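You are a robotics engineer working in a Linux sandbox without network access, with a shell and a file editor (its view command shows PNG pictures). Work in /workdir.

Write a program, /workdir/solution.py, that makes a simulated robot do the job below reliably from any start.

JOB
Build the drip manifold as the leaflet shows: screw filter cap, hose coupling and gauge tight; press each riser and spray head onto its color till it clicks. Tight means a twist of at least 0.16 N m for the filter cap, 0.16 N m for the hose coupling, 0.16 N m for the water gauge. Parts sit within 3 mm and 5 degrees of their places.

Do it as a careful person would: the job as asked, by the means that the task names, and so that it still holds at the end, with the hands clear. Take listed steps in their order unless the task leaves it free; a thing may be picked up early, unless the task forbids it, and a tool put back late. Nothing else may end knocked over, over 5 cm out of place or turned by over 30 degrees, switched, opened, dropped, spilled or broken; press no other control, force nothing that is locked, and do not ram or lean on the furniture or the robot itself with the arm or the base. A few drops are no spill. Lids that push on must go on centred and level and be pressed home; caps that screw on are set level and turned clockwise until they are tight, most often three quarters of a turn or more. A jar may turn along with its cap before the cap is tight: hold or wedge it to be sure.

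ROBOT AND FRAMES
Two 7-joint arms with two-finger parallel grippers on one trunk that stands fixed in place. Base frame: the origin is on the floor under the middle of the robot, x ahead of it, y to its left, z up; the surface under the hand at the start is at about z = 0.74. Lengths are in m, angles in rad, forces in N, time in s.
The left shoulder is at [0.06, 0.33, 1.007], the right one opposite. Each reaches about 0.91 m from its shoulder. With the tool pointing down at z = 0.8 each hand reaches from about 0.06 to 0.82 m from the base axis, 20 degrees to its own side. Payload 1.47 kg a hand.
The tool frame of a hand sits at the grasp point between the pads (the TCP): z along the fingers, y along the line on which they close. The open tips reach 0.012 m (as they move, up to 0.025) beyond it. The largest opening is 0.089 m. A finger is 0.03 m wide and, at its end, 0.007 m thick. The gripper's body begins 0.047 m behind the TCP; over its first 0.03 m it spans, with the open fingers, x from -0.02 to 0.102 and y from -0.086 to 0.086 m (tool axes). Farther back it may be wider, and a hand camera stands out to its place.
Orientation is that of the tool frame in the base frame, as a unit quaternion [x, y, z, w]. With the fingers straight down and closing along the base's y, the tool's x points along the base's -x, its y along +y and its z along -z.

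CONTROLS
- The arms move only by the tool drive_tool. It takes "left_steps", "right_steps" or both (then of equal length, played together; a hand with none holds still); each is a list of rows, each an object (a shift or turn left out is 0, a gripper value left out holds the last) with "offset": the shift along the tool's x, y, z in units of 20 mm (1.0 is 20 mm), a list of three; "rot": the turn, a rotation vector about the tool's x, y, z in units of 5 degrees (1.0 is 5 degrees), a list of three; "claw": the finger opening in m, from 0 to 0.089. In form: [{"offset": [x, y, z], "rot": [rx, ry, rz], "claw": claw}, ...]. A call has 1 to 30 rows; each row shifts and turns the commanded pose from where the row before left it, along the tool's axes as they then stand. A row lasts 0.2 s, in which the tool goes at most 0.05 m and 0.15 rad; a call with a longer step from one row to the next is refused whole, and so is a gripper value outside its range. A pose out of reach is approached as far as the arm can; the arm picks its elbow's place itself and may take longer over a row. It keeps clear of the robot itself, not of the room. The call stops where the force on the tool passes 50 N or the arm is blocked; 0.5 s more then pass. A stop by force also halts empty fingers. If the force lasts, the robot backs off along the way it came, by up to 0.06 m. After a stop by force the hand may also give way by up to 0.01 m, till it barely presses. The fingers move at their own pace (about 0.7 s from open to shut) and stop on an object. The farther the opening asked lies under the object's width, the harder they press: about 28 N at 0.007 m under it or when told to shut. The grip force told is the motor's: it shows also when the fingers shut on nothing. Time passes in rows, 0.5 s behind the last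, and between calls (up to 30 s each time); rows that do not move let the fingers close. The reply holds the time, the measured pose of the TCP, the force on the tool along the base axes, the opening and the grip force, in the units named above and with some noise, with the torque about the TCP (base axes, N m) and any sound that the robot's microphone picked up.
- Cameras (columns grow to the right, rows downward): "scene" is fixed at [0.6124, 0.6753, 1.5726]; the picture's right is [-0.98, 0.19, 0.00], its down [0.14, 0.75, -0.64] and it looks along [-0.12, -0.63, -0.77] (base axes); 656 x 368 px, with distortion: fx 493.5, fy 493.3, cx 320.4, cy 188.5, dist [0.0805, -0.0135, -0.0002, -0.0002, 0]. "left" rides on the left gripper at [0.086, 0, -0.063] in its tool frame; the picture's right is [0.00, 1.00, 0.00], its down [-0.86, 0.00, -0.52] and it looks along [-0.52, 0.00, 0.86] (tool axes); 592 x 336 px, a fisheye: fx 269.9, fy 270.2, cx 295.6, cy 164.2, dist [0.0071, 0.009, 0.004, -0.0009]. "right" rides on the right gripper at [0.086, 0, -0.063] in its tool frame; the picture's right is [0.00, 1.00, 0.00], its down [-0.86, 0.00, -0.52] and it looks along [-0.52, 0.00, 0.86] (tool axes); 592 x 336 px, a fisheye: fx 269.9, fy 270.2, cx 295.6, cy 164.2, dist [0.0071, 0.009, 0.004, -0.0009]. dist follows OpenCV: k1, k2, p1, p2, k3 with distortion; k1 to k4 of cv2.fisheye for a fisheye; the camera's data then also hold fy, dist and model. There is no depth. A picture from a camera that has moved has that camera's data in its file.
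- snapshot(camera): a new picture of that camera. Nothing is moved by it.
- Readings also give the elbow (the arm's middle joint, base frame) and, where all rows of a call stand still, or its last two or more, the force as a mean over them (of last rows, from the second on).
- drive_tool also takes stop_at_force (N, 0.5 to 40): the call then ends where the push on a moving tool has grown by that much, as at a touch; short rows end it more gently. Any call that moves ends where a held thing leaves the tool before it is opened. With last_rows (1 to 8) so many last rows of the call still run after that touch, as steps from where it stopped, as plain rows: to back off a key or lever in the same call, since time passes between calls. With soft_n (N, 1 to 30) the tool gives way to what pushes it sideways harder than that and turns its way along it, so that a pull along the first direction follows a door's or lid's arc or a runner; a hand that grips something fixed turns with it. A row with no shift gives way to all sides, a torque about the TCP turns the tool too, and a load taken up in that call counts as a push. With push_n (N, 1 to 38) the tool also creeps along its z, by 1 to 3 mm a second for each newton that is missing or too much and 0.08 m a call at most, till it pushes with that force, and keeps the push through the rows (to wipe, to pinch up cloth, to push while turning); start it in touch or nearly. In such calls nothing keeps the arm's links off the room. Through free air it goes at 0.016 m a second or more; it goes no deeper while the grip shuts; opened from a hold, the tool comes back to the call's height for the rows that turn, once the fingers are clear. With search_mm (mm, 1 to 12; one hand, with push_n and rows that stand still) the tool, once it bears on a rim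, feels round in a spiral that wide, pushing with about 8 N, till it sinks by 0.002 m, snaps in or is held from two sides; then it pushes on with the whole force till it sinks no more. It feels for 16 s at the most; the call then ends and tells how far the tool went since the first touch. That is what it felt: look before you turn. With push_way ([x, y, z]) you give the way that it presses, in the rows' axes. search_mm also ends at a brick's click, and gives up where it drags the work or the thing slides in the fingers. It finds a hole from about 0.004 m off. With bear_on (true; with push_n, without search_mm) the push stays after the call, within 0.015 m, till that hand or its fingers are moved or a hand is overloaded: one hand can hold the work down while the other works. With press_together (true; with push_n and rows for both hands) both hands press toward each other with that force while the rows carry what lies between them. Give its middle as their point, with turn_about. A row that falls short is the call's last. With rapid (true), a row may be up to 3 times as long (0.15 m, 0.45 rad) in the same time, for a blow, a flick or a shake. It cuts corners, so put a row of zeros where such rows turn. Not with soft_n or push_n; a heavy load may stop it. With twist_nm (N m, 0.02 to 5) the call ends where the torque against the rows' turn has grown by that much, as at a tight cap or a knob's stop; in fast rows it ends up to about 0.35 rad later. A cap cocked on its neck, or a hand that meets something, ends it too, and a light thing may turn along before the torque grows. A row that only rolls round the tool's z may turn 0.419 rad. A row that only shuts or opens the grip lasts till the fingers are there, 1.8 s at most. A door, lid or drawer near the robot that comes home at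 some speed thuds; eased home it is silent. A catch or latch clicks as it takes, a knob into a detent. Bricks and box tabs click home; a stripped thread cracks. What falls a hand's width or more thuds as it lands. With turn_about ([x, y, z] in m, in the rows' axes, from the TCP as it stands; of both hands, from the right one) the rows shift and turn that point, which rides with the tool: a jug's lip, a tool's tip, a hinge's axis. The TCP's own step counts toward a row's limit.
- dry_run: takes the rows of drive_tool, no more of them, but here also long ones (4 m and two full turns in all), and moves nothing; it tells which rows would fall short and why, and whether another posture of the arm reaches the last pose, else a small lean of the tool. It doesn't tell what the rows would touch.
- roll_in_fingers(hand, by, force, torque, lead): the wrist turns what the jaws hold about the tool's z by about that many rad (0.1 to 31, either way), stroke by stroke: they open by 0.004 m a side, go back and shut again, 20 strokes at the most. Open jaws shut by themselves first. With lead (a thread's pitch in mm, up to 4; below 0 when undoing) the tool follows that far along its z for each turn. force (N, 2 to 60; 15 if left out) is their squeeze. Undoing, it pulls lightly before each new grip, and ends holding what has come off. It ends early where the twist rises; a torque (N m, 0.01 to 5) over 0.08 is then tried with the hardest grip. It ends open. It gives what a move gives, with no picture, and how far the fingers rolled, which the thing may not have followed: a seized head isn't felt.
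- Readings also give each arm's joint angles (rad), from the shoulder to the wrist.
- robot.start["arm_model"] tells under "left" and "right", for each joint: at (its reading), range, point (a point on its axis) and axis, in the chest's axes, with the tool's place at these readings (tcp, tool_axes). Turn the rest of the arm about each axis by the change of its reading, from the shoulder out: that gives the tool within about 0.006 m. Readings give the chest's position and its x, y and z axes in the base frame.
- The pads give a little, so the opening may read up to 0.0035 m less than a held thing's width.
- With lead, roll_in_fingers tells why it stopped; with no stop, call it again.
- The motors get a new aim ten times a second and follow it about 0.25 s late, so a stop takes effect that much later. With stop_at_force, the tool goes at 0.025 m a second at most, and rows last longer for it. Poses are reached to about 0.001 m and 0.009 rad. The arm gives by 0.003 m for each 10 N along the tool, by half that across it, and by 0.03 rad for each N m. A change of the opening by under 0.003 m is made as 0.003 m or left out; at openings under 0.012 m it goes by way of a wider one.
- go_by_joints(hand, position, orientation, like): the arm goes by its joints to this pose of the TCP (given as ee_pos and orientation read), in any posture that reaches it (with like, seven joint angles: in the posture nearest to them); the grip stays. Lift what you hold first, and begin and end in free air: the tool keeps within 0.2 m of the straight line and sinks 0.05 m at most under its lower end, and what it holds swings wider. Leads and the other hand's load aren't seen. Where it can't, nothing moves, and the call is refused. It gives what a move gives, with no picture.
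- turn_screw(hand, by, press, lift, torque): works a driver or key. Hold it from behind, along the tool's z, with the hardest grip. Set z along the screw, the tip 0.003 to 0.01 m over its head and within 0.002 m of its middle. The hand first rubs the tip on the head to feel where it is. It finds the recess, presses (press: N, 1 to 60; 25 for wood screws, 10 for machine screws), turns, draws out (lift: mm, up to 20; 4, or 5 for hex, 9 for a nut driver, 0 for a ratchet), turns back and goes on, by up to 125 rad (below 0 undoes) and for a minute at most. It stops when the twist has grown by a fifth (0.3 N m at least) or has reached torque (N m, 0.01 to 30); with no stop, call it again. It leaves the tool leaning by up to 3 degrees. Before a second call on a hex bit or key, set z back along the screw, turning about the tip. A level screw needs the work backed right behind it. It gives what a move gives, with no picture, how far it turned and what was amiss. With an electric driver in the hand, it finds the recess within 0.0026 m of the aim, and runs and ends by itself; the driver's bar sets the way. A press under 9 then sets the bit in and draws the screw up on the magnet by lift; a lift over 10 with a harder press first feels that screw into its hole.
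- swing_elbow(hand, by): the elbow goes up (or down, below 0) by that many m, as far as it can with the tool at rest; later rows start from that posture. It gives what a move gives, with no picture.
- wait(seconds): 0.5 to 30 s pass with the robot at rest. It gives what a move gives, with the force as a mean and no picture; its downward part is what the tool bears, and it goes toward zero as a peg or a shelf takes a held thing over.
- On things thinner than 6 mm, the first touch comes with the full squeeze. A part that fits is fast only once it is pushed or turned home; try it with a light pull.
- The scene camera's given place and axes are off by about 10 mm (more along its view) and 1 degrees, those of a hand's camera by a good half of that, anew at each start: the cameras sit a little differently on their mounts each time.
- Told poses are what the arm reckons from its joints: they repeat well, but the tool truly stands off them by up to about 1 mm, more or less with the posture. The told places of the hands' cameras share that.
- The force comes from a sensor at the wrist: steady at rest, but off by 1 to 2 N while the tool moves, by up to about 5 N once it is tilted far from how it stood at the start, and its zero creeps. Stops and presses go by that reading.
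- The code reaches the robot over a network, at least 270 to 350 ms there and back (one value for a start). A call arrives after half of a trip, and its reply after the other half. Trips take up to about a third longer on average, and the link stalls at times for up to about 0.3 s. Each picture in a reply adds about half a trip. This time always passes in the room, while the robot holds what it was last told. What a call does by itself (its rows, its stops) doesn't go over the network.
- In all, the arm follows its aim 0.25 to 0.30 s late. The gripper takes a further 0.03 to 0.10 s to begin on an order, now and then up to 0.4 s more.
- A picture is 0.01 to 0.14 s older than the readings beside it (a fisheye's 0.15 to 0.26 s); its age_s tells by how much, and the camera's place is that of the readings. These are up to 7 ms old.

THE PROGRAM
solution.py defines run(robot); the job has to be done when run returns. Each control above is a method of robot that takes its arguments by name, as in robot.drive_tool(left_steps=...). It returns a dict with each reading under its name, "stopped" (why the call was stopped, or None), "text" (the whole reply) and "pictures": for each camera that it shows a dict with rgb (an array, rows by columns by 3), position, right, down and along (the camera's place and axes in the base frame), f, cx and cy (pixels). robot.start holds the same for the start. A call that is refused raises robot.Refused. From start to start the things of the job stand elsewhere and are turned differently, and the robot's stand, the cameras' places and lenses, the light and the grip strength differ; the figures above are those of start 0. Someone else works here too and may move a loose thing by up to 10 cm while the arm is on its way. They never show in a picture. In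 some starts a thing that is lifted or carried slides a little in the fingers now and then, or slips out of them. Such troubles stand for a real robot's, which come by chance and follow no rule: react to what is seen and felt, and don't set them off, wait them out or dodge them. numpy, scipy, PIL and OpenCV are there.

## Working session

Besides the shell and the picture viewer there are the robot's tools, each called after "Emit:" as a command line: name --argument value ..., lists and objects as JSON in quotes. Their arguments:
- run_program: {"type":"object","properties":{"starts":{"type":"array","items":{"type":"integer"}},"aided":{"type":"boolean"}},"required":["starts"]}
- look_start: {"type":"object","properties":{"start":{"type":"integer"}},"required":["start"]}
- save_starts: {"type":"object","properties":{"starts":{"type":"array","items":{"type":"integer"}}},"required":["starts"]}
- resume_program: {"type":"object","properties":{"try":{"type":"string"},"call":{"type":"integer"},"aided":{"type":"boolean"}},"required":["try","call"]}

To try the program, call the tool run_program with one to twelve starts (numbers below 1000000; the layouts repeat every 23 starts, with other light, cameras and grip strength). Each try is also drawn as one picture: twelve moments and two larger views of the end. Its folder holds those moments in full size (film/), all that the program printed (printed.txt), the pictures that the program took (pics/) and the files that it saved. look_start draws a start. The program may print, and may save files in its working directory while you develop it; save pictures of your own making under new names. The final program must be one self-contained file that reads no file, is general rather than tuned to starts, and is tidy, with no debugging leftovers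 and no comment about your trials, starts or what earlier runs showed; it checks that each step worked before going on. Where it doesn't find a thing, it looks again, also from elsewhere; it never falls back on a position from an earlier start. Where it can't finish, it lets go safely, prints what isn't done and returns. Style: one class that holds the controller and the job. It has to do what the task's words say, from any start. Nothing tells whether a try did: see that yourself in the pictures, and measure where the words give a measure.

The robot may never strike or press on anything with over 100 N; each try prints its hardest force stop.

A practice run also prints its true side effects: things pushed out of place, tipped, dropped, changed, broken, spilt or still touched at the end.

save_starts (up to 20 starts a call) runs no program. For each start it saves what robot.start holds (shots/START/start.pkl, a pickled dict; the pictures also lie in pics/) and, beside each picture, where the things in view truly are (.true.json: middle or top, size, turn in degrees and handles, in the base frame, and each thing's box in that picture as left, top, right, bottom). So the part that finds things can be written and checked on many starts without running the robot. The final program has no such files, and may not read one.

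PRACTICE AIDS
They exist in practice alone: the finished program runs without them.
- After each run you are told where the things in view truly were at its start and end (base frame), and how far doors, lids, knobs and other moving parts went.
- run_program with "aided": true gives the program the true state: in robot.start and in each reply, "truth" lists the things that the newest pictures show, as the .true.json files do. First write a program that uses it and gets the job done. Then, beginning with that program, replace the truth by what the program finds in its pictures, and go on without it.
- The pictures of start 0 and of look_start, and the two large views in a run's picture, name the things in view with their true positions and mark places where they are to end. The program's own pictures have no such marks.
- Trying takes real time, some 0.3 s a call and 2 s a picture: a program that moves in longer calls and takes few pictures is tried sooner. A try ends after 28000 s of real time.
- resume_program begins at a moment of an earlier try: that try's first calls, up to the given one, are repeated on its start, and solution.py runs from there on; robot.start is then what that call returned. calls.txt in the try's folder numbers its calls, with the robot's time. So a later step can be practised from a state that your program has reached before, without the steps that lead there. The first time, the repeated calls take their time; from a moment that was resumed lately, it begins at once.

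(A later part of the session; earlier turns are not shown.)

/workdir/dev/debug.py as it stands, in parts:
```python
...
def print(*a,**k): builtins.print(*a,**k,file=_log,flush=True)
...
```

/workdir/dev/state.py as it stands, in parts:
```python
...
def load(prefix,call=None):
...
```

View /workdir/v/m.png

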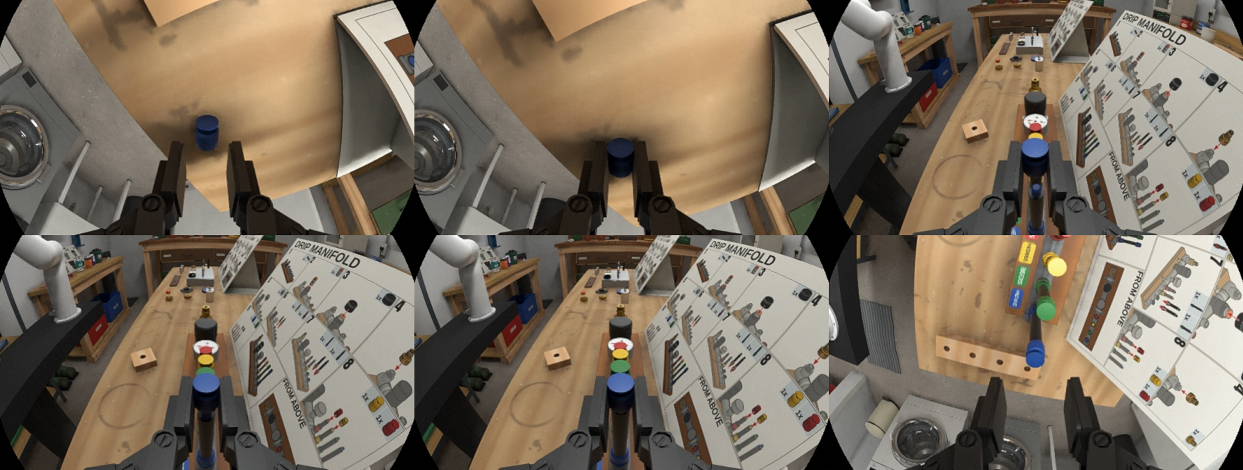

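Emit:
run_program --starts '[266,267,268,269,270,271,272,273,274,275,276,277]'

```text
start 266: the program ran to its end; ended at 2565 s after 1261 calls; force stops 0; side effects: wj dr head blue on the floor; picture: runs/063_start266/film.png
truly, at the start (base frame, m): drip manifold middle [0.605, 0.001, 0.78], turned -90.0 degrees; filter screen middle [0.764, 0.319, 0.763], turned -133.0 degrees; filter cap middle [0.46, 0.218, 0.754], turned 80.0 degrees; hose coupling middle [0.612, 0.294, 0.753], turned 72.0 degrees; water gauge middle [0.637, 0.386, 0.759], turned 133.0 degrees; red riser middle [0.517, -0.145, 0.748], turned 145.0 degrees; red spray head middle [0.439, 0.036, 0.748], turned -99.0 degrees; yellow riser middle [0.623, -0.26, 0.787], turned -85.0 degrees; yellow spray head middle [0.47, -0.189, 0.748], turned 15.0 degrees; green riser middle [0.462, -0.275, 0.795], turned -85.0 degrees; green spray head middle [0.482, 0.01, 0.748], turned 5.0 degrees; blue riser middle [0.569, -0.265, 0.802], turned -85.0 degrees; blue spray head middle [0.806, -0.278, 0.748], turned -143.0 degrees; riser block middle [0.542, -0.268, 0.749], turned -85.0 degrees; gauge block middle [0.505, 0.12, 0.748], turned -90.0 degrees; thumb nut middle [0.49, 0.463, 0.747], turned -90.0 degrees
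truly, at the end (base frame, m): drip manifold middle [0.605, 0.002, 0.78], turned -90.0 degrees; filter cap middle [0.605, 0.087, 0.824], turned 25.0 degrees; hose coupling middle [0.605, 0.152, 0.822], turned 145.0 degrees; water gauge middle [0.605, 0.017, 0.813], turned 148.0 degrees; red riser middle [0.605, -0.038, 0.823], turned -162.0 degrees; red spray head middle [0.605, -0.038, 0.858], turned 179.0 degrees; yellow riser middle [0.605, -0.075, 0.831], turned -13.0 degrees; yellow spray head middle [0.605, -0.075, 0.873], turned -165.0 degrees; green riser middle [0.605, -0.112, 0.838], turned -86.0 degrees; green spray head middle [0.605, -0.113, 0.888], turned -165.0 degrees; blue riser middle [0.605, -0.149, 0.846], turned -101.0 degrees; end cap middle [0.47, 0.55, 0.747], turned -90.0 degrees; thumb nut middle [0.49, 0.463, 0.747], turned -90.0 degrees; thumb nut middle [0.56, 0.483, 0.747], turned -90.0 degrees; chain sprocket middle [0.548, 0.565, 0.749], turned -90.0 degrees
Setback: the water gauge is not where it was.
Setback: the blue spray head slipped from the fingers.
Setback: the blue spray head is nowhere to be seen.
Setback: the blue spray head is nowhere to be seen.
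Setback: the blue spray head is nowhere to be seen.
Setback: the blue spray head is nowhere to be seen.
Setback: the blue spray head is nowhere to be seen.
Setback: the blue spray head is nowhere to be seen.
Setback: the blue spray head is nowhere to be seen.
Setback: the blue spray head is nowhere to be seen.
Setback: the blue spray head is nowhere to be seen.
Setback: the blue spray head is nowhere to be seen.
Setback: the blue spray head is nowhere to be seen.
Setback: the blue spray head is nowhere to be seen.
Setback: the blue spray head is nowhere to be seen.
Setback: the blue spray head is nowhere to be seen.
Setback: the blue spray head is nowhere to be seen.
Setback: the blue spray head is nowhere to be seen.
Setback: the blue spray head is nowhere to be seen.
Setback: the blue spray head is nowhere to be seen.
Setback: the blue spray head is nowhere to be seen.
Not done: blue spray head.

start 267: the program ran to its end; ended at 1040 s after 574 calls; force stops 0; side effects: none; picture: runs/063_start267/film.png
truly, at the start (base frame, m): drip manifold middle [0.632, -0.035, 0.78], turned -90.0 degrees; filter screen middle [0.549, 0.257, 0.763], turned 68.0 degrees; filter cap middle [0.639, 0.311, 0.754], turned 139.0 degrees; hose coupling middle [0.542, -0.074, 0.753], turned 174.0 degrees; water gauge middle [0.448, 0.291, 0.759], turned 4.0 degrees; red riser middle [0.48, -0.134, 0.748], turned -115.0 degrees; red spray head middle [0.53, -0.172, 0.748], turned 51.0 degrees; yellow riser middle [0.657, -0.332, 0.787], turned -95.0 degrees; yellow spray head middle [0.493, -0.088, 0.748], turned 9.0 degrees; green riser middle [0.496, -0.316, 0.795], turned -95.0 degrees; green spray head middle [0.796, -0.291, 0.748], turned -53.0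 degrees; blue riser middle [0.603, -0.327, 0.802], turned -95.0 degrees; blue spray head middle [0.598, 0.176, 0.748], turned 84.0 degrees; riser block middle [0.576, -0.324, 0.749], turned -95.0 degrees; gauge block middle [0.505, 0.07, 0.748], turned -90.0 degrees; manifold leaflet middle [0.801, -0.034, 0.873], turned -90.0 degrees
truly, at the end (base frame, m): drip manifold middle [0.628, -0.034, 0.78], turned -90.0 degrees; filter cap middle [0.628, 0.051, 0.824], turned 137.0 degrees; hose coupling middle [0.628, 0.116, 0.822], turned 82.0 degrees; water gauge middle [0.628, -0.019, 0.813], turned 56.0 degrees; red riser middle [0.628, -0.074, 0.823], turned 178.0 degrees; red spray head middle [0.628, -0.074, 0.858], turned 172.0 degrees; yellow riser middle [0.628, -0.111, 0.831], turned -34.0 degrees; yellow spray head middle [0.628, -0.111, 0.873], turned -165.0 degrees; green riser middle [0.628, -0.148, 0.838], turned -109.0 degrees; green spray head middle [0.628, -0.148, 0.888], turned 180.0 degrees; blue riser middle [0.628, -0.185, 0.846], turned -97.0 degrees; blue spray head middle [0.628, -0.185, 0.903], turned -144.0 degrees; thumb nut middle [0.56, 0.433, 0.747], turned -90.0 degrees
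The manifold is built.

start 268: the program ran to its end; ended at 1983 s after 858 calls; force stops 0; side effects: none; picture: runs/063_start268/film.png
truly, at the start (base frame, m): drip manifold middle [0.57, 0.144, 0.78], turned -95.0 degrees; filter screen middle [0.496, 0.502, 0.763], turned -116.0 degrees; filter cap middle [0.435, 0.055, 0.754], turned -177.0 degrees; hose coupling middle [0.401, 0.359, 0.753], turned -67.0 degrees; water gauge middle [0.414, 0.47, 0.759], turned 71.0 degrees; red riser middle [0.434, -0.067, 0.748], turned -107.0 degrees; red spray head middle [0.518, -0.208, 0.748], turned -36.0 degrees; yellow riser middle [0.575, -0.154, 0.787], turned -91.0 degrees; yellow spray head middle [0.597, 0.374, 0.748], turned 2.0 degrees; green riser middle [0.413, -0.151, 0.795], turned -91.0 degrees; green spray head middle [0.495, -0.066, 0.748], turned 156.0 degrees; blue riser middle [0.521, -0.153, 0.802], turned -91.0 degrees; blue spray head middle [0.454, 0.32, 0.748], turned 73.0 degrees; riser block middle [0.494, -0.152, 0.749], turned -91.0 degrees; gauge block middle [0.455, 0.22, 0.748], turned -90.0 degrees; motor capacitor middle [0.595, 0.56, 0.766], turned -90.0 degrees
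truly, at the end (base frame, m): drip manifold middle [0.57, 0.144, 0.78], turned -96.0 degrees; filter cap middle [0.578, 0.229, 0.824], turned -144.0 degrees; hose coupling middle [0.585, 0.294, 0.822], turned 80.0 degrees; water gauge middle [0.572, 0.159, 0.813], turned 27.0 degrees; red riser middle [0.566, 0.104, 0.823], turned 148.0 degrees; red spray head middle [0.518, -0.208, 0.748], turned -36.0 degrees; yellow riser middle [0.641, -0.072, 0.748], turned 169.0 degrees; yellow spray head middle [0.597, 0.374, 0.748], turned 2.0 degrees; green riser middle [0.413, -0.151, 0.795], turned -91.0 degrees; blue riser middle [0.521, -0.153, 0.803], turned -91.0 degrees; blue spray head middle [0.454, 0.32, 0.748], turned 73.0 degrees; thumb nut middle [0.44, 0.563, 0.747], turned -90.0 degrees; end cap middle [0.42, 0.65, 0.747], turned -90.0 degrees; thumb nut middle [0.51, 0.583, 0.747], turned -90.0 degrees; chain sprocket middle [0.498, 0.665, 0.749], turned -90.0 degrees; motor capacitor middle [0.595, 0.56, 0.766], turned -90.0 degrees
Setback: the hose coupling is not where it was.
Setback: the yellow riser slipped from the fingers.
Setback: the fingers missed the yellow riser.
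Setback: the fingers missed the yellow riser.
Setback: the fingers missed the yellow riser.
Setback: the yellow riser is not where it was.
Setback: the yellow riser is nowhere to be seen.
Setback: the yellow riser is nowhere to be seen.
Setback: the yellow riser is nowhere to be seen.
Setback: the yellow riser is nowhere to be seen.
Setback: the yellow riser is nowhere to be seen.
Setback: the yellow riser is nowhere to be seen.
Setback: the yellow riser is nowhere to be seen.
Setback: the yellow riser is nowhere to be seen.
Setback: the yellow riser is nowhere to be seen.
Setback: the yellow riser is nowhere to be seen.
Setback: the yellow riser is nowhere to be seen.
Setback: the yellow riser is nowhere to be seen.
Setback: the yellow riser is nowhere to be seen.
Not done: yellow riser, green riser, blue riser, red spray head, yellow spray head, green spray head, blue spray head.

start 269: the program ran to its end; ended at 1132 s after 580 calls; force stops 0; side effects: none; picture: runs/063_start269/film.png
truly, at the start (base frame, m): drip manifold middle [0.705, 0.111, 0.78], turned -86.0 degrees; filter screen middle [0.785, 0.39, 0.763], turned 135.0 degrees; filter cap middle [0.619, 0.356, 0.754], turned 130.0 degrees; hose coupling middle [0.544, -0.019, 0.753], turned 171.0 degrees; water gauge middle [0.587, 0.276, 0.759], turned -38.0 degrees; red riser middle [0.591, -0.161, 0.748], turned -63.0 degrees; red spray head middle [0.596, 0.08, 0.748], turned -72.0 degrees; yellow riser middle [0.829, -0.145, 0.787], turned -90.0 degrees; yellow spray head middle [0.602, 0.01, 0.748], turned -166.0 degrees; green riser middle [0.667, -0.144, 0.795], turned -90.0 degrees; green spray head middle [0.567, 0.177, 0.748], turned 2.0 degrees; blue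 riser middle [0.775, -0.144, 0.802], turned -90.0 degrees; blue spray head middle [0.591, 0.138, 0.748], turned 68.0 degrees; gauge block middle [0.592, 0.238, 0.748], turned -103.0 degrees
truly, at the end (base frame, m): drip manifold middle [0.704, 0.112, 0.78], turned -86.0 degrees; filter cap middle [0.697, 0.197, 0.824], turned 88.0 degrees; hose coupling middle [0.693, 0.262, 0.822], turned 103.0 degrees; water gauge middle [0.703, 0.127, 0.813], turned 2.0 degrees; red riser middle [0.707, 0.072, 0.823], turned -178.0 degrees; red spray head middle [0.707, 0.072, 0.858], turned -105.0 degrees; yellow riser middle [0.71, 0.035, 0.831], turned -114.0 degrees; yellow spray head middle [0.709, 0.035, 0.873], turned -160.0 degrees; green riser middle [0.712, -0.002, 0.838], turned -58.0 degrees; green spray head middle [0.712, -0.002, 0.888], turned -175.0 degrees; blue riser middle [0.715, -0.039, 0.846], turned -102.0 degrees; blue spray head middle [0.715, -0.039, 0.903], turned -101.0 degrees; thumb nut middle [0.59, 0.563, 0.747], turned -90.0 degrees
Setback: the red spray head is not where it was.
The manifold is built.

start 270: the program ran to its end; ended at 1110 s after 583 calls; force stops 0; side effects: none; picture: runs/063_start270/film.png
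truly, at the start (base frame, m): drip manifold middle [0.634, 0.024, 0.78], turned -92.0 degrees; filter screen middle [0.433, 0.294, 0.763], turned -134.0 degrees; filter cap middle [0.543, 0.407, 0.754], turned -74.0 degrees; hose coupling middle [0.624, 0.326, 0.753], turned -179.0 degrees; water gauge middle [0.526, 0.273, 0.759], turned -82.0 degrees; red riser middle [0.809, -0.23, 0.748], turned -51.0 degrees; red spray head middle [0.537, 0.087, 0.748], turned 47.0 degrees; yellow riser middle [0.609, -0.218, 0.787], turned -94.0 degrees; yellow spray head middle [0.417, 0.161, 0.748], turned -116.0 degrees; green riser middle [0.448, -0.207, 0.795], turned -94.0 degrees; green spray head middle [0.477, -0.046, 0.748], turned 178.0 degrees; blue riser middle [0.555, -0.215, 0.802], turned -94.0 degrees; blue spray head middle [0.552, 0.019, 0.748], turned -83.0 degrees; gauge block middle [0.505, 0.17, 0.748], turned -90.0 degrees; thumb nut middle [0.49, 0.513, 0.747], turned -90.0 degrees; thumb nut middle [0.56, 0.533, 0.747], turned -90.0 degrees
truly, at the end (base frame, m): drip manifold middle [0.636, 0.028, 0.78], turned -92.0 degrees; filter cap middle [0.639, 0.113, 0.824], turned -119.0 degrees; hose coupling middle [0.642, 0.177, 0.822], turned 119.0 degrees; water gauge middle [0.636, 0.043, 0.813], turned -124.0 degrees; red riser middle [0.634, -0.012, 0.823], turned 179.0 degrees; red spray head middle [0.634, -0.012, 0.858], turned -167.0 degrees; yellow riser middle [0.633, -0.049, 0.831], turned -48.0 degrees; yellow spray head middle [0.633, -0.049, 0.873], turned -167.0 degrees; green riser middle [0.631, -0.086, 0.838], turned -36.0 degrees; green spray head middle [0.631, -0.086, 0.888], turned -168.0 degrees; blue riser middle [0.629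, -0.123, 0.846], turned -127.0 degrees; blue spray head middle [0.629, -0.123, 0.903], turned -167.0 degrees; thumb nut middle [0.49, 0.513, 0.747], turned -90.0 degrees; end cap middle [0.47, 0.6, 0.747], turned -90.0 degrees; thumb nut middle [0.56, 0.533, 0.747], turned -90.0 degrees; chain sprocket middle [0.548, 0.615, 0.749], turned -90.0 degrees
The manifold is built.

start 271: the program ran to its end; ended at 973 s after 541 calls; force stops 0; side effects: none; picture: runs/063_start271/film.png
truly, at the start (base frame, m): drip manifold middle [0.682, 0.065, 0.78], turned -90.0 degrees; filter screen middle [0.567, 0.005, 0.763], turned -109.0 degrees; filter cap middle [0.701, 0.375, 0.754], turned 79.0 degrees; hose coupling middle [0.649, 0.285, 0.753], turned -120.0 degrees; water gauge middle [0.538, 0.247, 0.759], turned -13.0 degrees; red riser middle [0.56, -0.259, 0.748], turned -134.0 degrees; red spray head middle [0.482, -0.132, 0.748], turned -92.0 degrees; yellow riser middle [0.707, -0.189, 0.787], turned -94.0 degrees; yellow spray head middle [0.481, 0.282, 0.748], turned 158.0 degrees; green riser middle [0.545, -0.178, 0.795], turned -94.0 degrees; green spray head middle [0.513, -0.029, 0.748], turned 96.0 degrees; blue riser middle [0.653, -0.185, 0.802], turned -94.0 degrees; blue spray head middle [0.55, 0.081, 0.748], turned -57.0 degrees; riser block middle [0.626, -0.184, 0.749], turned -94.0 degrees; gauge block middle [0.555, 0.17, 0.748], turned -90.0 degrees
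truly, at the end (base frame, m): drip manifold middle [0.682, 0.066, 0.78], turned -90.0 degrees; filter cap middle [0.682, 0.151, 0.824], turned 60.0 degrees; hose coupling middle [0.682, 0.216, 0.822], turned 133.0 degrees; water gauge middle [0.682, 0.081, 0.813], turned 39.0 degrees; red riser middle [0.682, 0.026, 0.823], turned 151.0 degrees; red spray head middle [0.682, 0.026, 0.858], turned 151.0 degrees; yellow riser middle [0.682, -0.011, 0.831], turned -91.0 degrees; yellow spray head middle [0.682, -0.011, 0.873], turned -164.0 degrees; green riser middle [0.682, -0.048, 0.838], turned -126.0 degrees; green spray head middle [0.682, -0.048, 0.888], turned -164.0 degrees; blue riser middle [0.682, -0.085, 0.846], turned -99.0 degrees; blue spray head middle [0.682, -0.085, 0.903], turned -165.0 degrees
The manifold is built.

start 272: the program ran to its end; ended at 978 s after 542 calls; force stops 0; side effects: none; picture: runs/063_start272/film.png
truly, at the start (base frame, m): drip manifold middle [0.661, -0.112, 0.78], turned -92.0 degrees; filter screen middle [0.605, 0.133, 0.763], turned -26.0 degrees; filter cap middle [0.616, 0.277, 0.754], turned 28.0 degrees; hose coupling middle [0.494, 0.059, 0.753], turned 99.0 degrees; water gauge middle [0.51, 0.278, 0.759], turned 87.0 degrees; red riser middle [0.551, -0.159, 0.748], turned -147.0 degrees; red spray head middle [0.578, 0.08, 0.748], turned 40.0 degrees; yellow riser middle [0.684, -0.348, 0.787], turned -84.0 degrees; yellow spray head middle [0.657, 0.142, 0.748], turned 0.0 degrees; green riser middle [0.523, -0.366, 0.795], turned -84.0 degrees; green spray head middle [0.593, -0.43, 0.748], turned 48.0 degrees; blue riser middle [0.63, -0.354, 0.802], turned -84.0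 degrees; blue spray head middle [0.49, -0.177, 0.748], turned -126.0 degrees; gauge block middle [0.555, 0.02, 0.748], turned -90.0 degrees
truly, at the end (base frame, m): drip manifold middle [0.661, -0.11, 0.78], turned -91.0 degrees; filter cap middle [0.663, -0.025, 0.824], turned -20.0 degrees; hose coupling middle [0.665, 0.04, 0.822], turned 94.0 degrees; water gauge middle [0.661, -0.095, 0.813], turned 164.0 degrees; red riser middle [0.66, -0.15, 0.823], turned 148.0 degrees; red spray head middle [0.66, -0.15, 0.858], turned 147.0 degrees; yellow riser middle [0.659, -0.187, 0.831], turned -71.0 degrees; yellow spray head middle [0.659, -0.187, 0.873], turned 179.0 degrees; green riser middle [0.658, -0.224, 0.838], turned -54.0 degrees; green spray head middle [0.658, -0.224, 0.888], turned 178.0 degrees; blue riser middle [0.657, -0.261, 0.846], turned -73.0 degrees; blue spray head middle [0.657, -0.261, 0.903], turned -106.0 degrees; end cap middle [0.52, 0.45, 0.747], turned -90.0 degrees; thumb nut middle [0.54, 0.363, 0.747], turned -90.0 degrees; shaft bridge middle [0.525, 0.645, 0.745], turned -90.0 degrees; chain sprocket middle [0.598, 0.465, 0.749], turned -90.0 degrees
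The manifold is built.

start 273: the program ran to its end; ended at 1297 s after 698 calls; force stops 0; side effects: none; picture: runs/063_start273/film.png
truly, at the start (base frame, m): drip manifold middle [0.633, -0.068, 0.78], turned -91.0 degrees; filter screen middle [0.549, 0.166, 0.763], turned -105.0 degrees; filter cap middle [0.462, 0.158, 0.754], turned 40.0 degrees; hose coupling middle [0.62, 0.281, 0.753], turned -166.0 degrees; water gauge middle [0.466, 0.305, 0.759], turned -177.0 degrees; red riser middle [0.5, -0.227, 0.748], turned -102.0 degrees; red spray head middle [0.443, -0.034, 0.748], turned 83.0 degrees; yellow riser middle [0.651, -0.297, 0.787], turned -90.0 degrees; yellow spray head middle [0.485, -0.023, 0.748], turned -29.0 degrees; green riser middle [0.489, -0.297, 0.795], turned -90.0 degrees; green spray head middle [0.425, -0.321, 0.748], turned 9.0 degrees; blue riser middle [0.597, -0.297, 0.802], turned -90.0 degrees; blue spray head middle [0.475, -0.15, 0.748], turned -70.0 degrees; riser block middle [0.57, -0.297, 0.749], turned -90.0 degrees; gauge block middle [0.505, 0.07, 0.748], turned -90.0 degrees; thumb nut middle [0.49, 0.413, 0.747], turned -90.0 degrees
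truly, at the end (base frame, m): drip manifold middle [0.634, -0.071, 0.78], turned -91.0 degrees; filter cap middle [0.635, 0.014, 0.824], turned 20.0 degrees; hose coupling middle [0.636, 0.079, 0.822], turned -174.0 degrees; water gauge middle [0.634, -0.056, 0.813], turned -110.0 degrees; red riser middle [0.633, -0.111, 0.823], turned -178.0 degrees; red spray head middle [0.633, -0.11, 0.858], turned 119.0 degrees; yellow riser middle [0.633, -0.148, 0.831], turned -33.0 degrees; yellow spray head middle [0.633, -0.147, 0.873], turned -146.0 degrees; green riser middle [0.632, -0.184, 0.838], turned -107.0 degrees; green spray head middle [0.632, -0.185, 0.888], turned 179.0 degrees; blue riser middle [0.632, -0.221, 0.846], turned -71.0 degrees; blue spray head middle [0.632, -0.222, 0.903], turned 164.0 degrees; thumb nut middle [0.56, 0.433, 0.747], turned -90.0 degrees
Setback: the hose coupling slipped from the fingers.
Setback: the hose coupling is not on its port.
The manifold is built.

start 274: the program ran to its end; ended at 1015 s after 563 calls; force stops 1, the hardest at 50 N; side effects: none; picture: runs/063_start274/film.png
truly, at the start (base frame, m): drip manifold middle [0.587, 0.116, 0.78], turned -91.0 degrees; filter screen middle [0.513, 0.513, 0.763], turned 141.0 degrees; filter cap middle [0.713, 0.397, 0.754], turned 93.0 degrees; hose coupling middle [0.383, 0.248, 0.753], turned -82.0 degrees; water gauge middle [0.449, 0.407, 0.759], turned 160.0 degrees; red riser middle [0.452, -0.023, 0.748], turned -165.0 degrees; red spray head middle [0.453, -0.208, 0.748], turned -65.0 degrees; yellow riser middle [0.595, -0.15, 0.787], turned -92.0 degrees; yellow spray head middle [0.385, 0.187, 0.748], turned 63.0 degrees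; green riser middle [0.433, -0.144, 0.795], turned -92.0 degrees; green spray head middle [0.438, 0.16, 0.748], turned -58.0 degrees; blue riser middle [0.541, -0.148, 0.802], turned -92.0 degrees; blue spray head middle [0.379, 0.118, 0.748], turned -76.0 degrees; riser block middle [0.514, -0.147, 0.749], turned -92.0 degrees; gauge block middle [0.455, 0.22, 0.748], turned -90.0 degrees; manifold leaflet middle [0.752, 0.1, 0.873], turned -90.0 degrees
truly, at the end (base frame, m): drip manifold middle [0.587, 0.116, 0.78], turned -91.0 degrees; filter cap middle [0.588, 0.201, 0.824], turned 99.0 degrees; hose coupling middle [0.589, 0.266, 0.822], turned 97.0 degrees; water gauge middle [0.587, 0.131, 0.813], turned 176.0 degrees; red riser middle [0.586, 0.076, 0.823], turned 153.0 degrees; red spray head middle [0.586, 0.076, 0.858], turned 137.0 degrees; yellow riser middle [0.586, 0.039, 0.831], turned -79.0 degrees; yellow spray head middle [0.586, 0.039, 0.873], turned -166.0 degrees; green riser middle [0.585, 0.002, 0.838], turned -141.0 degrees; green spray head middle [0.585, 0.002, 0.888], turned 177.0 degrees; blue riser middle [0.585, -0.035, 0.846], turned -96.0 degrees; blue spray head middle [0.585, -0.035, 0.903], turned 178.0 degrees; thumb nut middle [0.44, 0.563, 0.747], turned -90.0 degrees; thumb nut middle [0.51, 0.583, 0.747], turned -90.0 degrees; chain sprocket middle [0.498, 0.665, 0.749], turned -90.0 degrees; motor capacitor middle [0.595, 0.56, 0.766], turned -90.0 degrees
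The manifold is built.

start 275: the program ran to its end; ended at 982 s after 530 calls; force stops 0; side effects: none; picture: runs/063_start275/film.png
truly, at the start (base frame, m): drip manifold middle [0.607, 0.131, 0.78], turned -94.0 degrees; filter screen middle [0.68, 0.36, 0.763], turned 97.0 degrees; filter cap middle [0.471, 0.367, 0.754], turned -110.0 degrees; hose coupling middle [0.503, 0.084, 0.753], turned 127.0 degrees; water gauge middle [0.683, 0.422, 0.759], turned -95.0 degrees; red riser middle [0.503, -0.022, 0.748], turned -42.0 degrees; red spray head middle [0.436, 0.11, 0.748], turned -54.0 degrees; yellow riser middle [0.687, -0.149, 0.787], turned -87.0 degrees; yellow spray head middle [0.556, 0.404, 0.748], turned 84.0 degrees; green riser middle [0.525, -0.157, 0.795], turned -87.0 degrees; green spray head middle [0.443, -0.174, 0.748], turned -33.0 degrees; blue riser middle [0.633, -0.152, 0.802], turned -87.0 degrees; blue spray head middle [0.563, -0.084, 0.748], turned 73.0 degrees; gauge block middle [0.505, 0.22, 0.748], turned -90.0 degrees; riser block middle [0.606, -0.153, 0.749], turned -87.0 degrees
truly, at the end (base frame, m): drip manifold middle [0.606, 0.132, 0.78], turned -94.0 degrees; filter cap middle [0.612, 0.216, 0.824], turned -88.0 degrees; hose coupling middle [0.617, 0.281, 0.822], turned 91.0 degrees; water gauge middle [0.607, 0.147, 0.813], turned -134.0 degrees; red riser middle [0.603, 0.092, 0.823], turned 174.0 degrees; red spray head middle [0.603, 0.092, 0.858], turned 161.0 degrees; yellow riser middle [0.6, 0.055, 0.831], turned -105.0 degrees; yellow spray head middle [0.6, 0.055, 0.873], turned -169.0 degrees; green riser middle [0.598, 0.018, 0.838], turned -92.0 degrees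; green spray head middle [0.598, 0.018, 0.888], turned -168.0 degrees; blue riser middle [0.595, -0.019, 0.846], turned -62.0 degrees; blue spray head middle [0.595, -0.019, 0.903], turned -139.0 degrees; thumb nut middle [0.49, 0.563, 0.747], turned -90.0 degrees; end cap middle [0.47, 0.65, 0.747], turned -90.0 degrees; thumb nut middle [0.56, 0.583, 0.747], turned -90.0 degrees
The manifold is built.

start 276: the program ran to its end; ended at 3025 s after 1481 calls; force stops 1, the hardest at 50 N; side effects: none; picture: runs/063_start276/film.png
truly, at the start (base frame, m): drip manifold middle [0.683, -0.013, 0.78], turned -135.0 degrees; filter screen middle [0.607, 0.037, 0.763], turned 178.0 degrees; filter cap middle [0.767, 0.223, 0.754], turned -107.0 degrees; hose coupling middle [0.682, 0.242, 0.753], turned 143.0 degrees; water gauge middle [0.503, 0.082, 0.759], turned 14.0 degrees; red riser middle [0.509, -0.045, 0.748], turned -133.0 degrees; red spray head middle [0.367, -0.039, 0.748], turned 33.0 degrees; yellow riser middle [0.498, -0.231, 0.787], turned -141.0 degrees; yellow spray head middle [0.591, 0.138, 0.748], turned -113.0 degrees; green riser middle [0.396, -0.105, 0.795], turned -141.0 degrees; green spray head middle [0.327, -0.08, 0.748], turned 26.0 degrees; blue riser middle [0.464, -0.189, 0.802], turned -141.0 degrees; blue spray head middle [0.543, -0.319, 0.748], turned -50.0 degrees; gauge block middle [0.654, 0.152, 0.748], turned -135.0 degrees; riser block middle [0.447, -0.168, 0.749], turned -141.0 degrees
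truly, at the end (base frame, m): drip manifold middle [0.683, -0.013, 0.78], turned -135.0 degrees; filter cap middle [0.742, 0.047, 0.824], turned -116.0 degrees; hose coupling middle [0.788, 0.094, 0.822], turned 140.0 degrees; water gauge middle [0.693, -0.002, 0.813], turned 77.0 degrees; red riser middle [0.654, -0.041, 0.823], turned 114.0 degrees; red spray head middle [0.654, -0.041, 0.858], turned 135.0 degrees; yellow riser middle [0.628, -0.068, 0.831], turned 178.0 degrees; yellow spray head middle [0.628, -0.068, 0.873], turned 118.0 degrees; green riser middle [0.602, -0.094, 0.838], turned -167.0 degrees; green spray head middle [0.602, -0.094, 0.888], turned 135.0 degrees; blue riser middle [0.576, -0.12, 0.846], turned -109.0 degrees; blue spray head middle [0.718, -0.306, 0.751], turned -91.0 degrees
Setback: the hose coupling slipped from the fingers.
Setback: the blue spray head slipped from the fingers.
Setback: the blue spray head is nowhere to be seen.
Setback: the blue spray head is nowhere to be seen.
Setback: the blue spray head is nowhere to be seen.
Setback: the blue spray head is nowhere to be seen.
Setback: the blue spray head is nowhere to be seen.
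Setback: the blue spray head is nowhere to be seen.
Setback: the blue spray head is nowhere to be seen.
Setback: the blue spray head is nowhere to be seen.
Setback: the blue spray head is nowhere to be seen.
Setback: the blue spray head is nowhere to be seen.
Setback: the blue spray head is nowhere to be seen.
Setback: the blue spray head is nowhere to be seen.
Setback: the blue spray head is nowhere to be seen.
Setback: the blue spray head is nowhere to be seen.
Setback: the blue spray head is nowhere to be seen.
Setback: the blue spray head is nowhere to be seen.
Setback: the blue spray head is nowhere to be seen.
Setback: the blue spray head is nowhere to be seen.
Setback: the blue spray head is nowhere to be seen.
Not done: blue spray head.

start 277: the program ran to its end; ended at 1440 s after 740 calls; force stops 0; side effects: none; picture: runs/063_start277/film.png
truly, at the start (base frame, m): drip manifold middle [0.682, -0.085, 0.78], turned -90.0 degrees; filter screen middle [0.571, 0.181, 0.763], turned 80.0 degrees; filter cap middle [0.807, 0.222, 0.754], turned 157.0 degrees; hose coupling middle [0.555, -0.079, 0.753], turned 108.0 degrees; water gauge middle [0.502, 0.085, 0.759], turned -152.0 degrees; red riser middle [0.816, -0.35, 0.748], turned -97.0 degrees; red spray head middle [0.603, -0.128, 0.748], turned 94.0 degrees; yellow riser middle [0.653, -0.332, 0.787], turned -93.0 degrees; yellow spray head middle [0.666, 0.185, 0.748], turned 120.0 degrees; green riser middle [0.491, -0.324, 0.795], turned -93.0 degrees; green spray head middle [0.605, -0.204, 0.748], turned 5.0 degrees; blue riser middle [0.599, -0.329, 0.802], turned -93.0 degrees; blue spray head middle [0.626, 0.214, 0.748], turned -108.0 degrees; riser block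 middle [0.572, -0.328, 0.749], turned -93.0 degrees; gauge block middle [0.555, 0.02, 0.748], turned -90.0 degrees; thumb nut middle [0.54, 0.363, 0.747], turned -90.0 degrees
truly, at the end (base frame, m): drip manifold middle [0.683, -0.078, 0.78], turned -90.0 degrees; red riser middle [0.682, -0.118, 0.823], turned 119.0 degrees; red spray head middle [0.682, -0.118, 0.858], turned -151.0 degrees; yellow riser middle [0.682, -0.155, 0.831], turned -34.0 degrees; yellow spray head middle [0.682, -0.155, 0.873], turned -165.0 degrees; green riser middle [0.682, -0.192, 0.838], turned -77.0 degrees; green spray head middle [0.682, -0.192, 0.888], turned 164.0 degrees; blue riser middle [0.682, -0.229, 0.846], turned -110.0 degrees; blue spray head middle [0.682, -0.229, 0.903], turned 164.0 degrees; end cap middle [0.52, 0.45, 0.747], turned -90.0 degrees; thumb nut middle [0.54, 0.363, 0.747], turned -90.0 degrees; shaft bridge middle [0.525, 0.645, 0.745], turned -90.0 degrees; chain sprocket middle [0.598, 0.465, 0.749], turned -90.0 degrees
Setback: the hose coupling is not on its port.
Setback: the hose coupling does not go onto its port.
The manifold is built.
```

View /workdir/runs/063_start268/film.png

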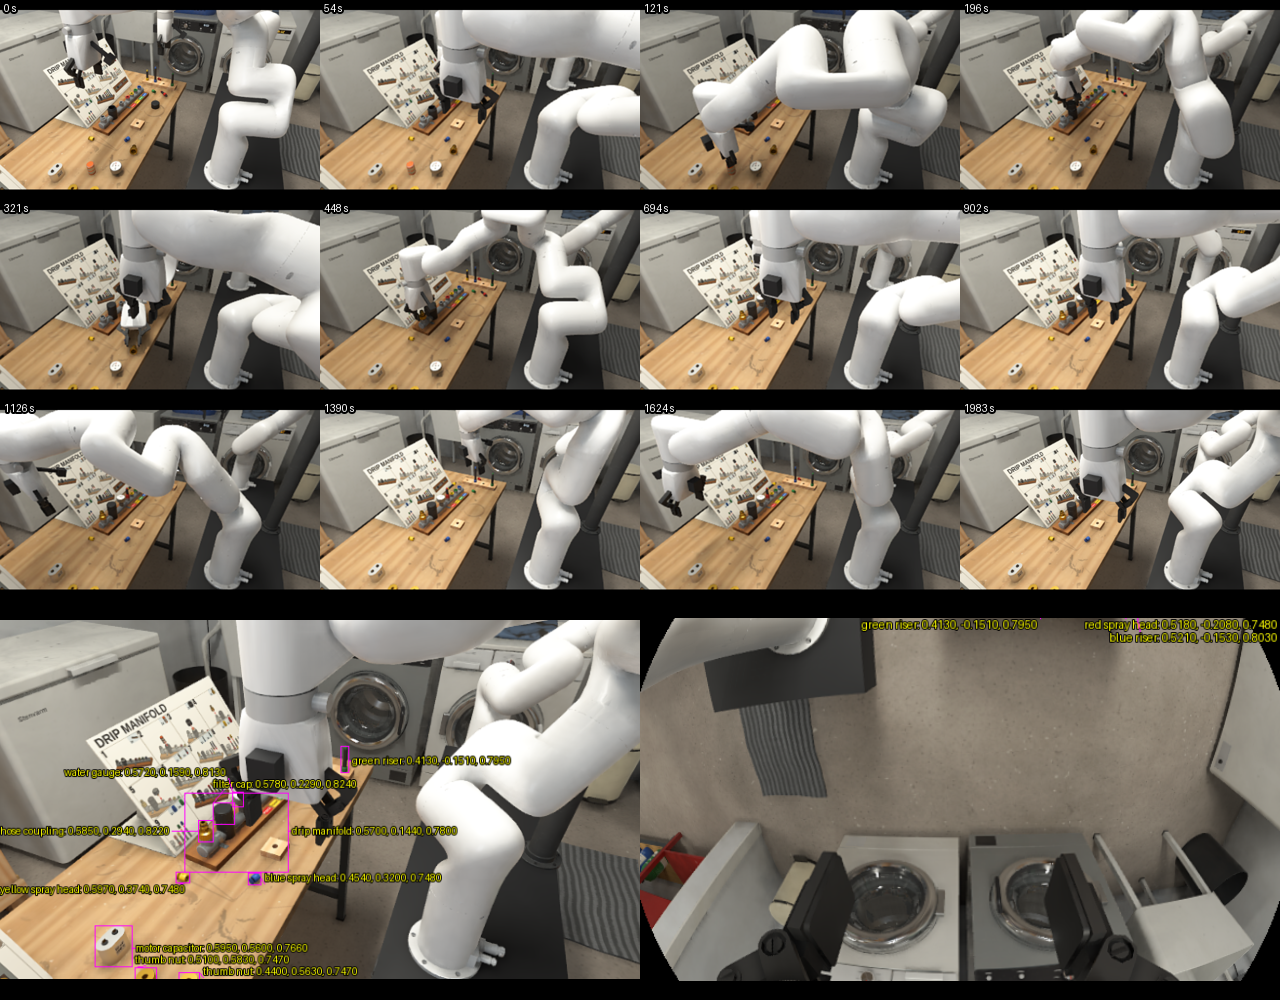

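View /workdir/runs/063_start276/film.png

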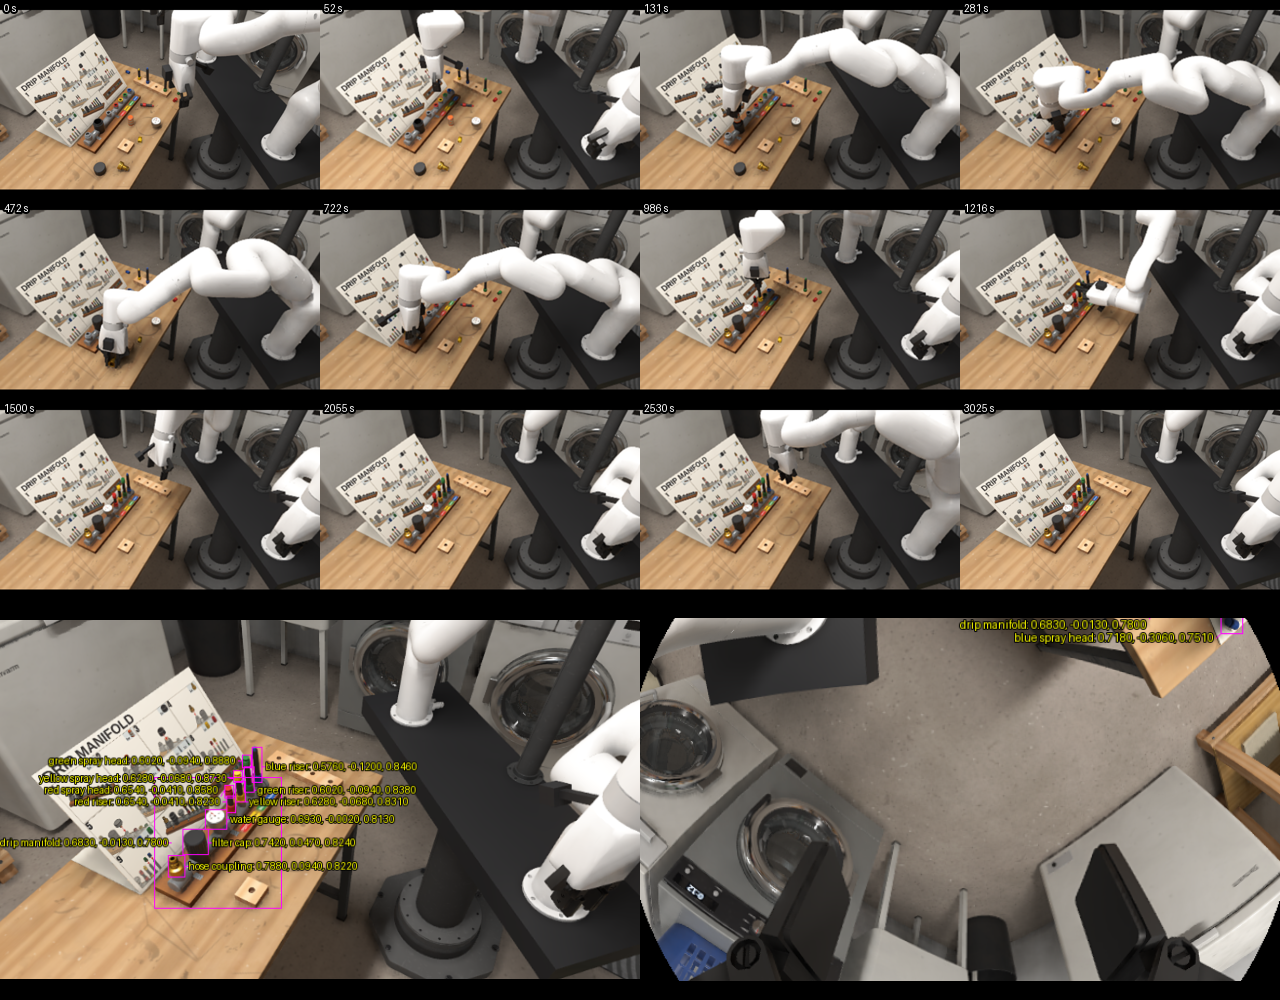

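View /workdir/runs/063_start266/film.png

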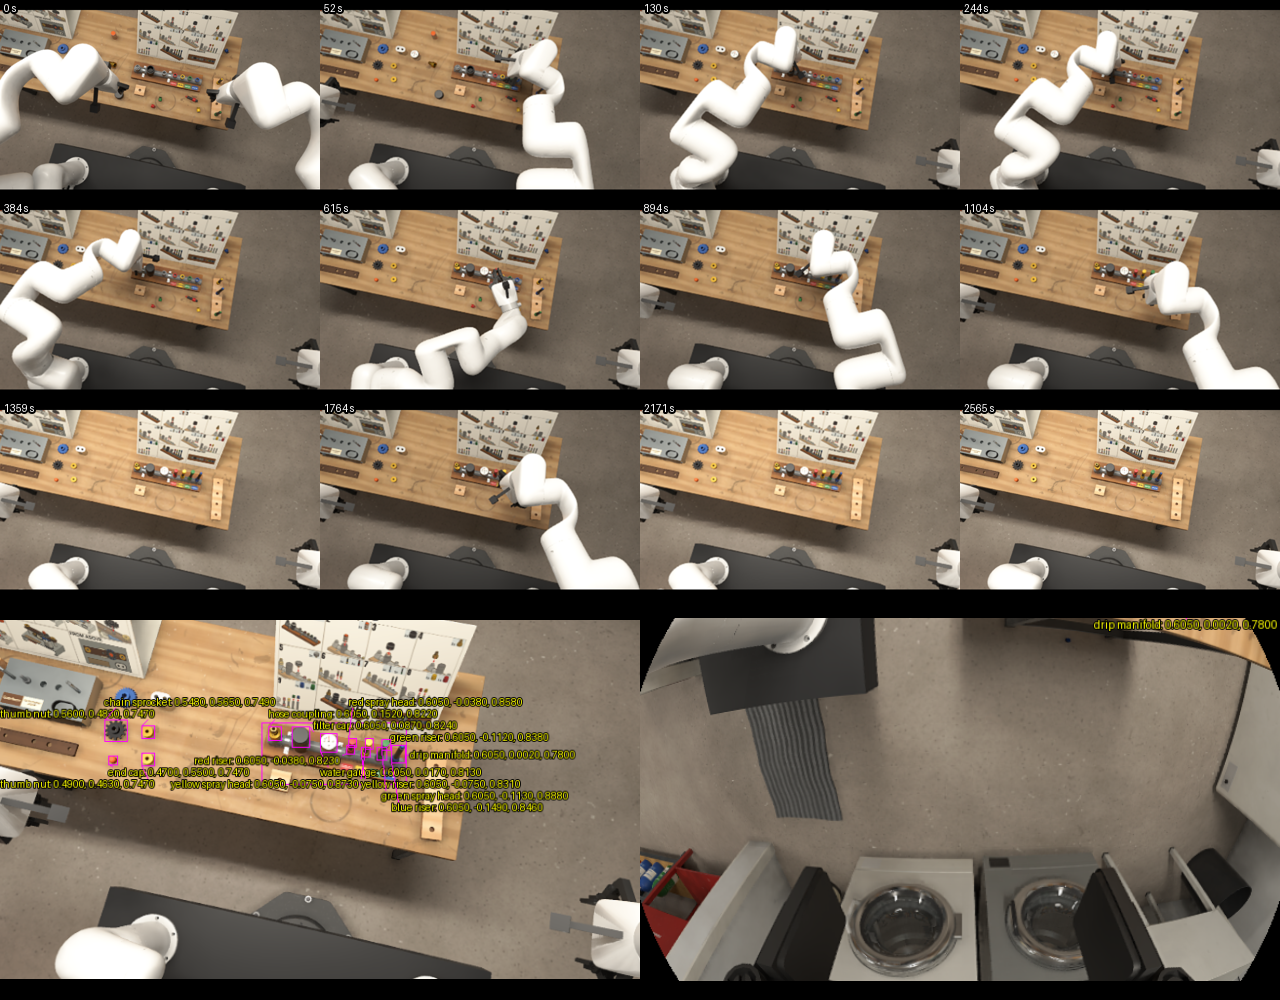

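```bash
cd /workdir && cat > v/slips.py <<'E'
import sys,glob,json,numpy as np
run=glob.glob('/workdir/runs/'+sys.argv[1]+'*')[0]; a,b=float(sys.argv[2]),float(sys.argv[3])
calls=[l.split() for l in open(run+'/calls.txt')]
pics=sorted([f for f in glob.glob(run+'/pics/*.json') if '/000_' not in f],key=lambda f:int(f.split('/')[-1].split('_')[0]))
k=0; out=[]
for c in calls:
    if c[3]=='snapshot':
        d=json.load(open(pics[k])); 
        if a<=float(c[1])<=b: print(c[0],'t'+c[1],pics[k].split('/')[-1][:-5],(1000*np.array(d['position'])-(0,0,740)).round().astype(int),np.round(d['along'],1))
        k+=1
E
./py v/slips.py 063_start268 760 1010 | tr '\n' ';' | sed 's/  */ /g'; echo; echo; ./py v/slips.py 063_start266 1060 1200 | tr '\n' ';'| sed 's/  */ /g'; echo; echo;  ./py v/slips.py 063_start276 1370 1500 | tr '\n' ';'| sed 's/  */ /g'
```

```text
361 t765.1 406_left [590 78 306] [-0.1 0.3 -0.9];364 t771.7 410_left [518 275 307] [-0.3 -0.1 -0.9];367 t779.2 413_left [663 388 306] [-0. 0.4 -0.9];370 t787.0 416_left [629 494 307] [-0.3 -0.1 -0.9];380 t812.2 426_right [424 58 307] [ 0. -0.4 -0.9];383 t827.2 430_right [520 -48 146] [ 0.6 -0.1 -0.8];385 t830.5 432_right [515 -51 105] [ 0.7 -0.1 -0.8];388 t844.3 435_right [516 -52 146] [ 0.7 -0.1 -0.8];390 t847.7 437_right [523 -54 106] [ 0.7 -0.1 -0.8];397 t868.7 445_right [518 -52 146] [ 0.7 -0.1 -0.8];399 t872.0 447_right [523 -54 105] [ 0.7 -0.1 -0.8];406 t892.6 454_right [517 -52 145] [ 0.7 -0.1 -0.8];408 t895.9 456_right [522 -55 105] [ 0.7 -0.1 -0.8];418 t927.7 467_left [524 -56 166] [ 0.5 -0. -0.9];424 t950.7 474_right [518 -53 146] [ 0.7 -0.1 -0.8];426 t954.1 476_right [515 -53 106] [ 0.7 -0.1 -0.8];429 t969.2 479_right [516 -52 144] [ 0.7 -0.1 -0.8];436 t994.9 486_left [511 -76 107] [ 0.9 0.1 -0.5];

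559 t1066.1 611_right [ 799 -278 320] [-0. 0. -1.];562 t1071.5 614_right [ 812 -245 316] [-0.1 -0.2 -1. ];565 t1076.3 617_right [ 732 -335 308] [-0.4 0.1 -0.9];568 t1082.4 620_right [ 566 -258 307] [-0. -0.4 -0.9];573 t1092.7 625_left [674 2 307] [-0.4 0. -0.9];578 t1103.8 631_right [456 -31 308] [ 0.1 -0.3 -0.9];583 t1114.8 636_left [544 102 311] [-0.4 -0. -0.9];586 t1121.7 639_left [647 256 306] [ 0.1 0.3 -0.9];589 t1128.2 642_left [630 314 307] [-0.3 0.1 -0.9];599 t1149.8 652_right [463 -54 308] [ 0.1 -0.3 -0.9];602 t1155.1 655_right [ 546 -102 307] [-0.4 -0.1 -0.9];605 t1161.1 658_right [441 -39 306] [ 0.2 -0.3 -0.9];610 t1172.8 664_left [671 -16 308] [-0.3 0.1 -0.9];613 t1179.5 667_left [441 43 308] [ 0.2 0.3 -0.9];618 t1189.3 672_right [ 625 -293 308] [-0.3 -0.2 -0.9];621 t1195.9 675_right [ 617 -270 307] [ 0.3 -0.3 -0.9];

725 t1381.5 781_left [726 165 306] [-0.4 -0.1 -0.9];728 t1386.7 784_left [923 180 318] [ 0.1 -0. -1. ];731 t1391.7 787_left [889 250 320] [-0. -0. -1.];741 t1416.9 797_right [472 52 307] [ 0. -0.4 -0.9];744 t1422.1 801_right [541 -16 307] [-0.4 0. -0.9];749 t1432.9 806_left [502 -60 309] [ 0.1 0.3 -0.9];754 t1443.6 811_right [ 491 -221 307] [-0.4 -0. -0.9];757 t1450.0 814_right [674 22 316] [ 0.1 -0.2 -1. ];762 t1461.2 819_left [728 132 308] [-0.3 0.1 -0.9];767 t1471.3 824_right [ 483 -218 306] [ 0.1 -0.4 -0.9];772 t1482.3 829_left [890 246 322] [-0. 0. -1.];775 t1486.9 832_left [922 180 317] [ 0.2 -0. -1. ];
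```

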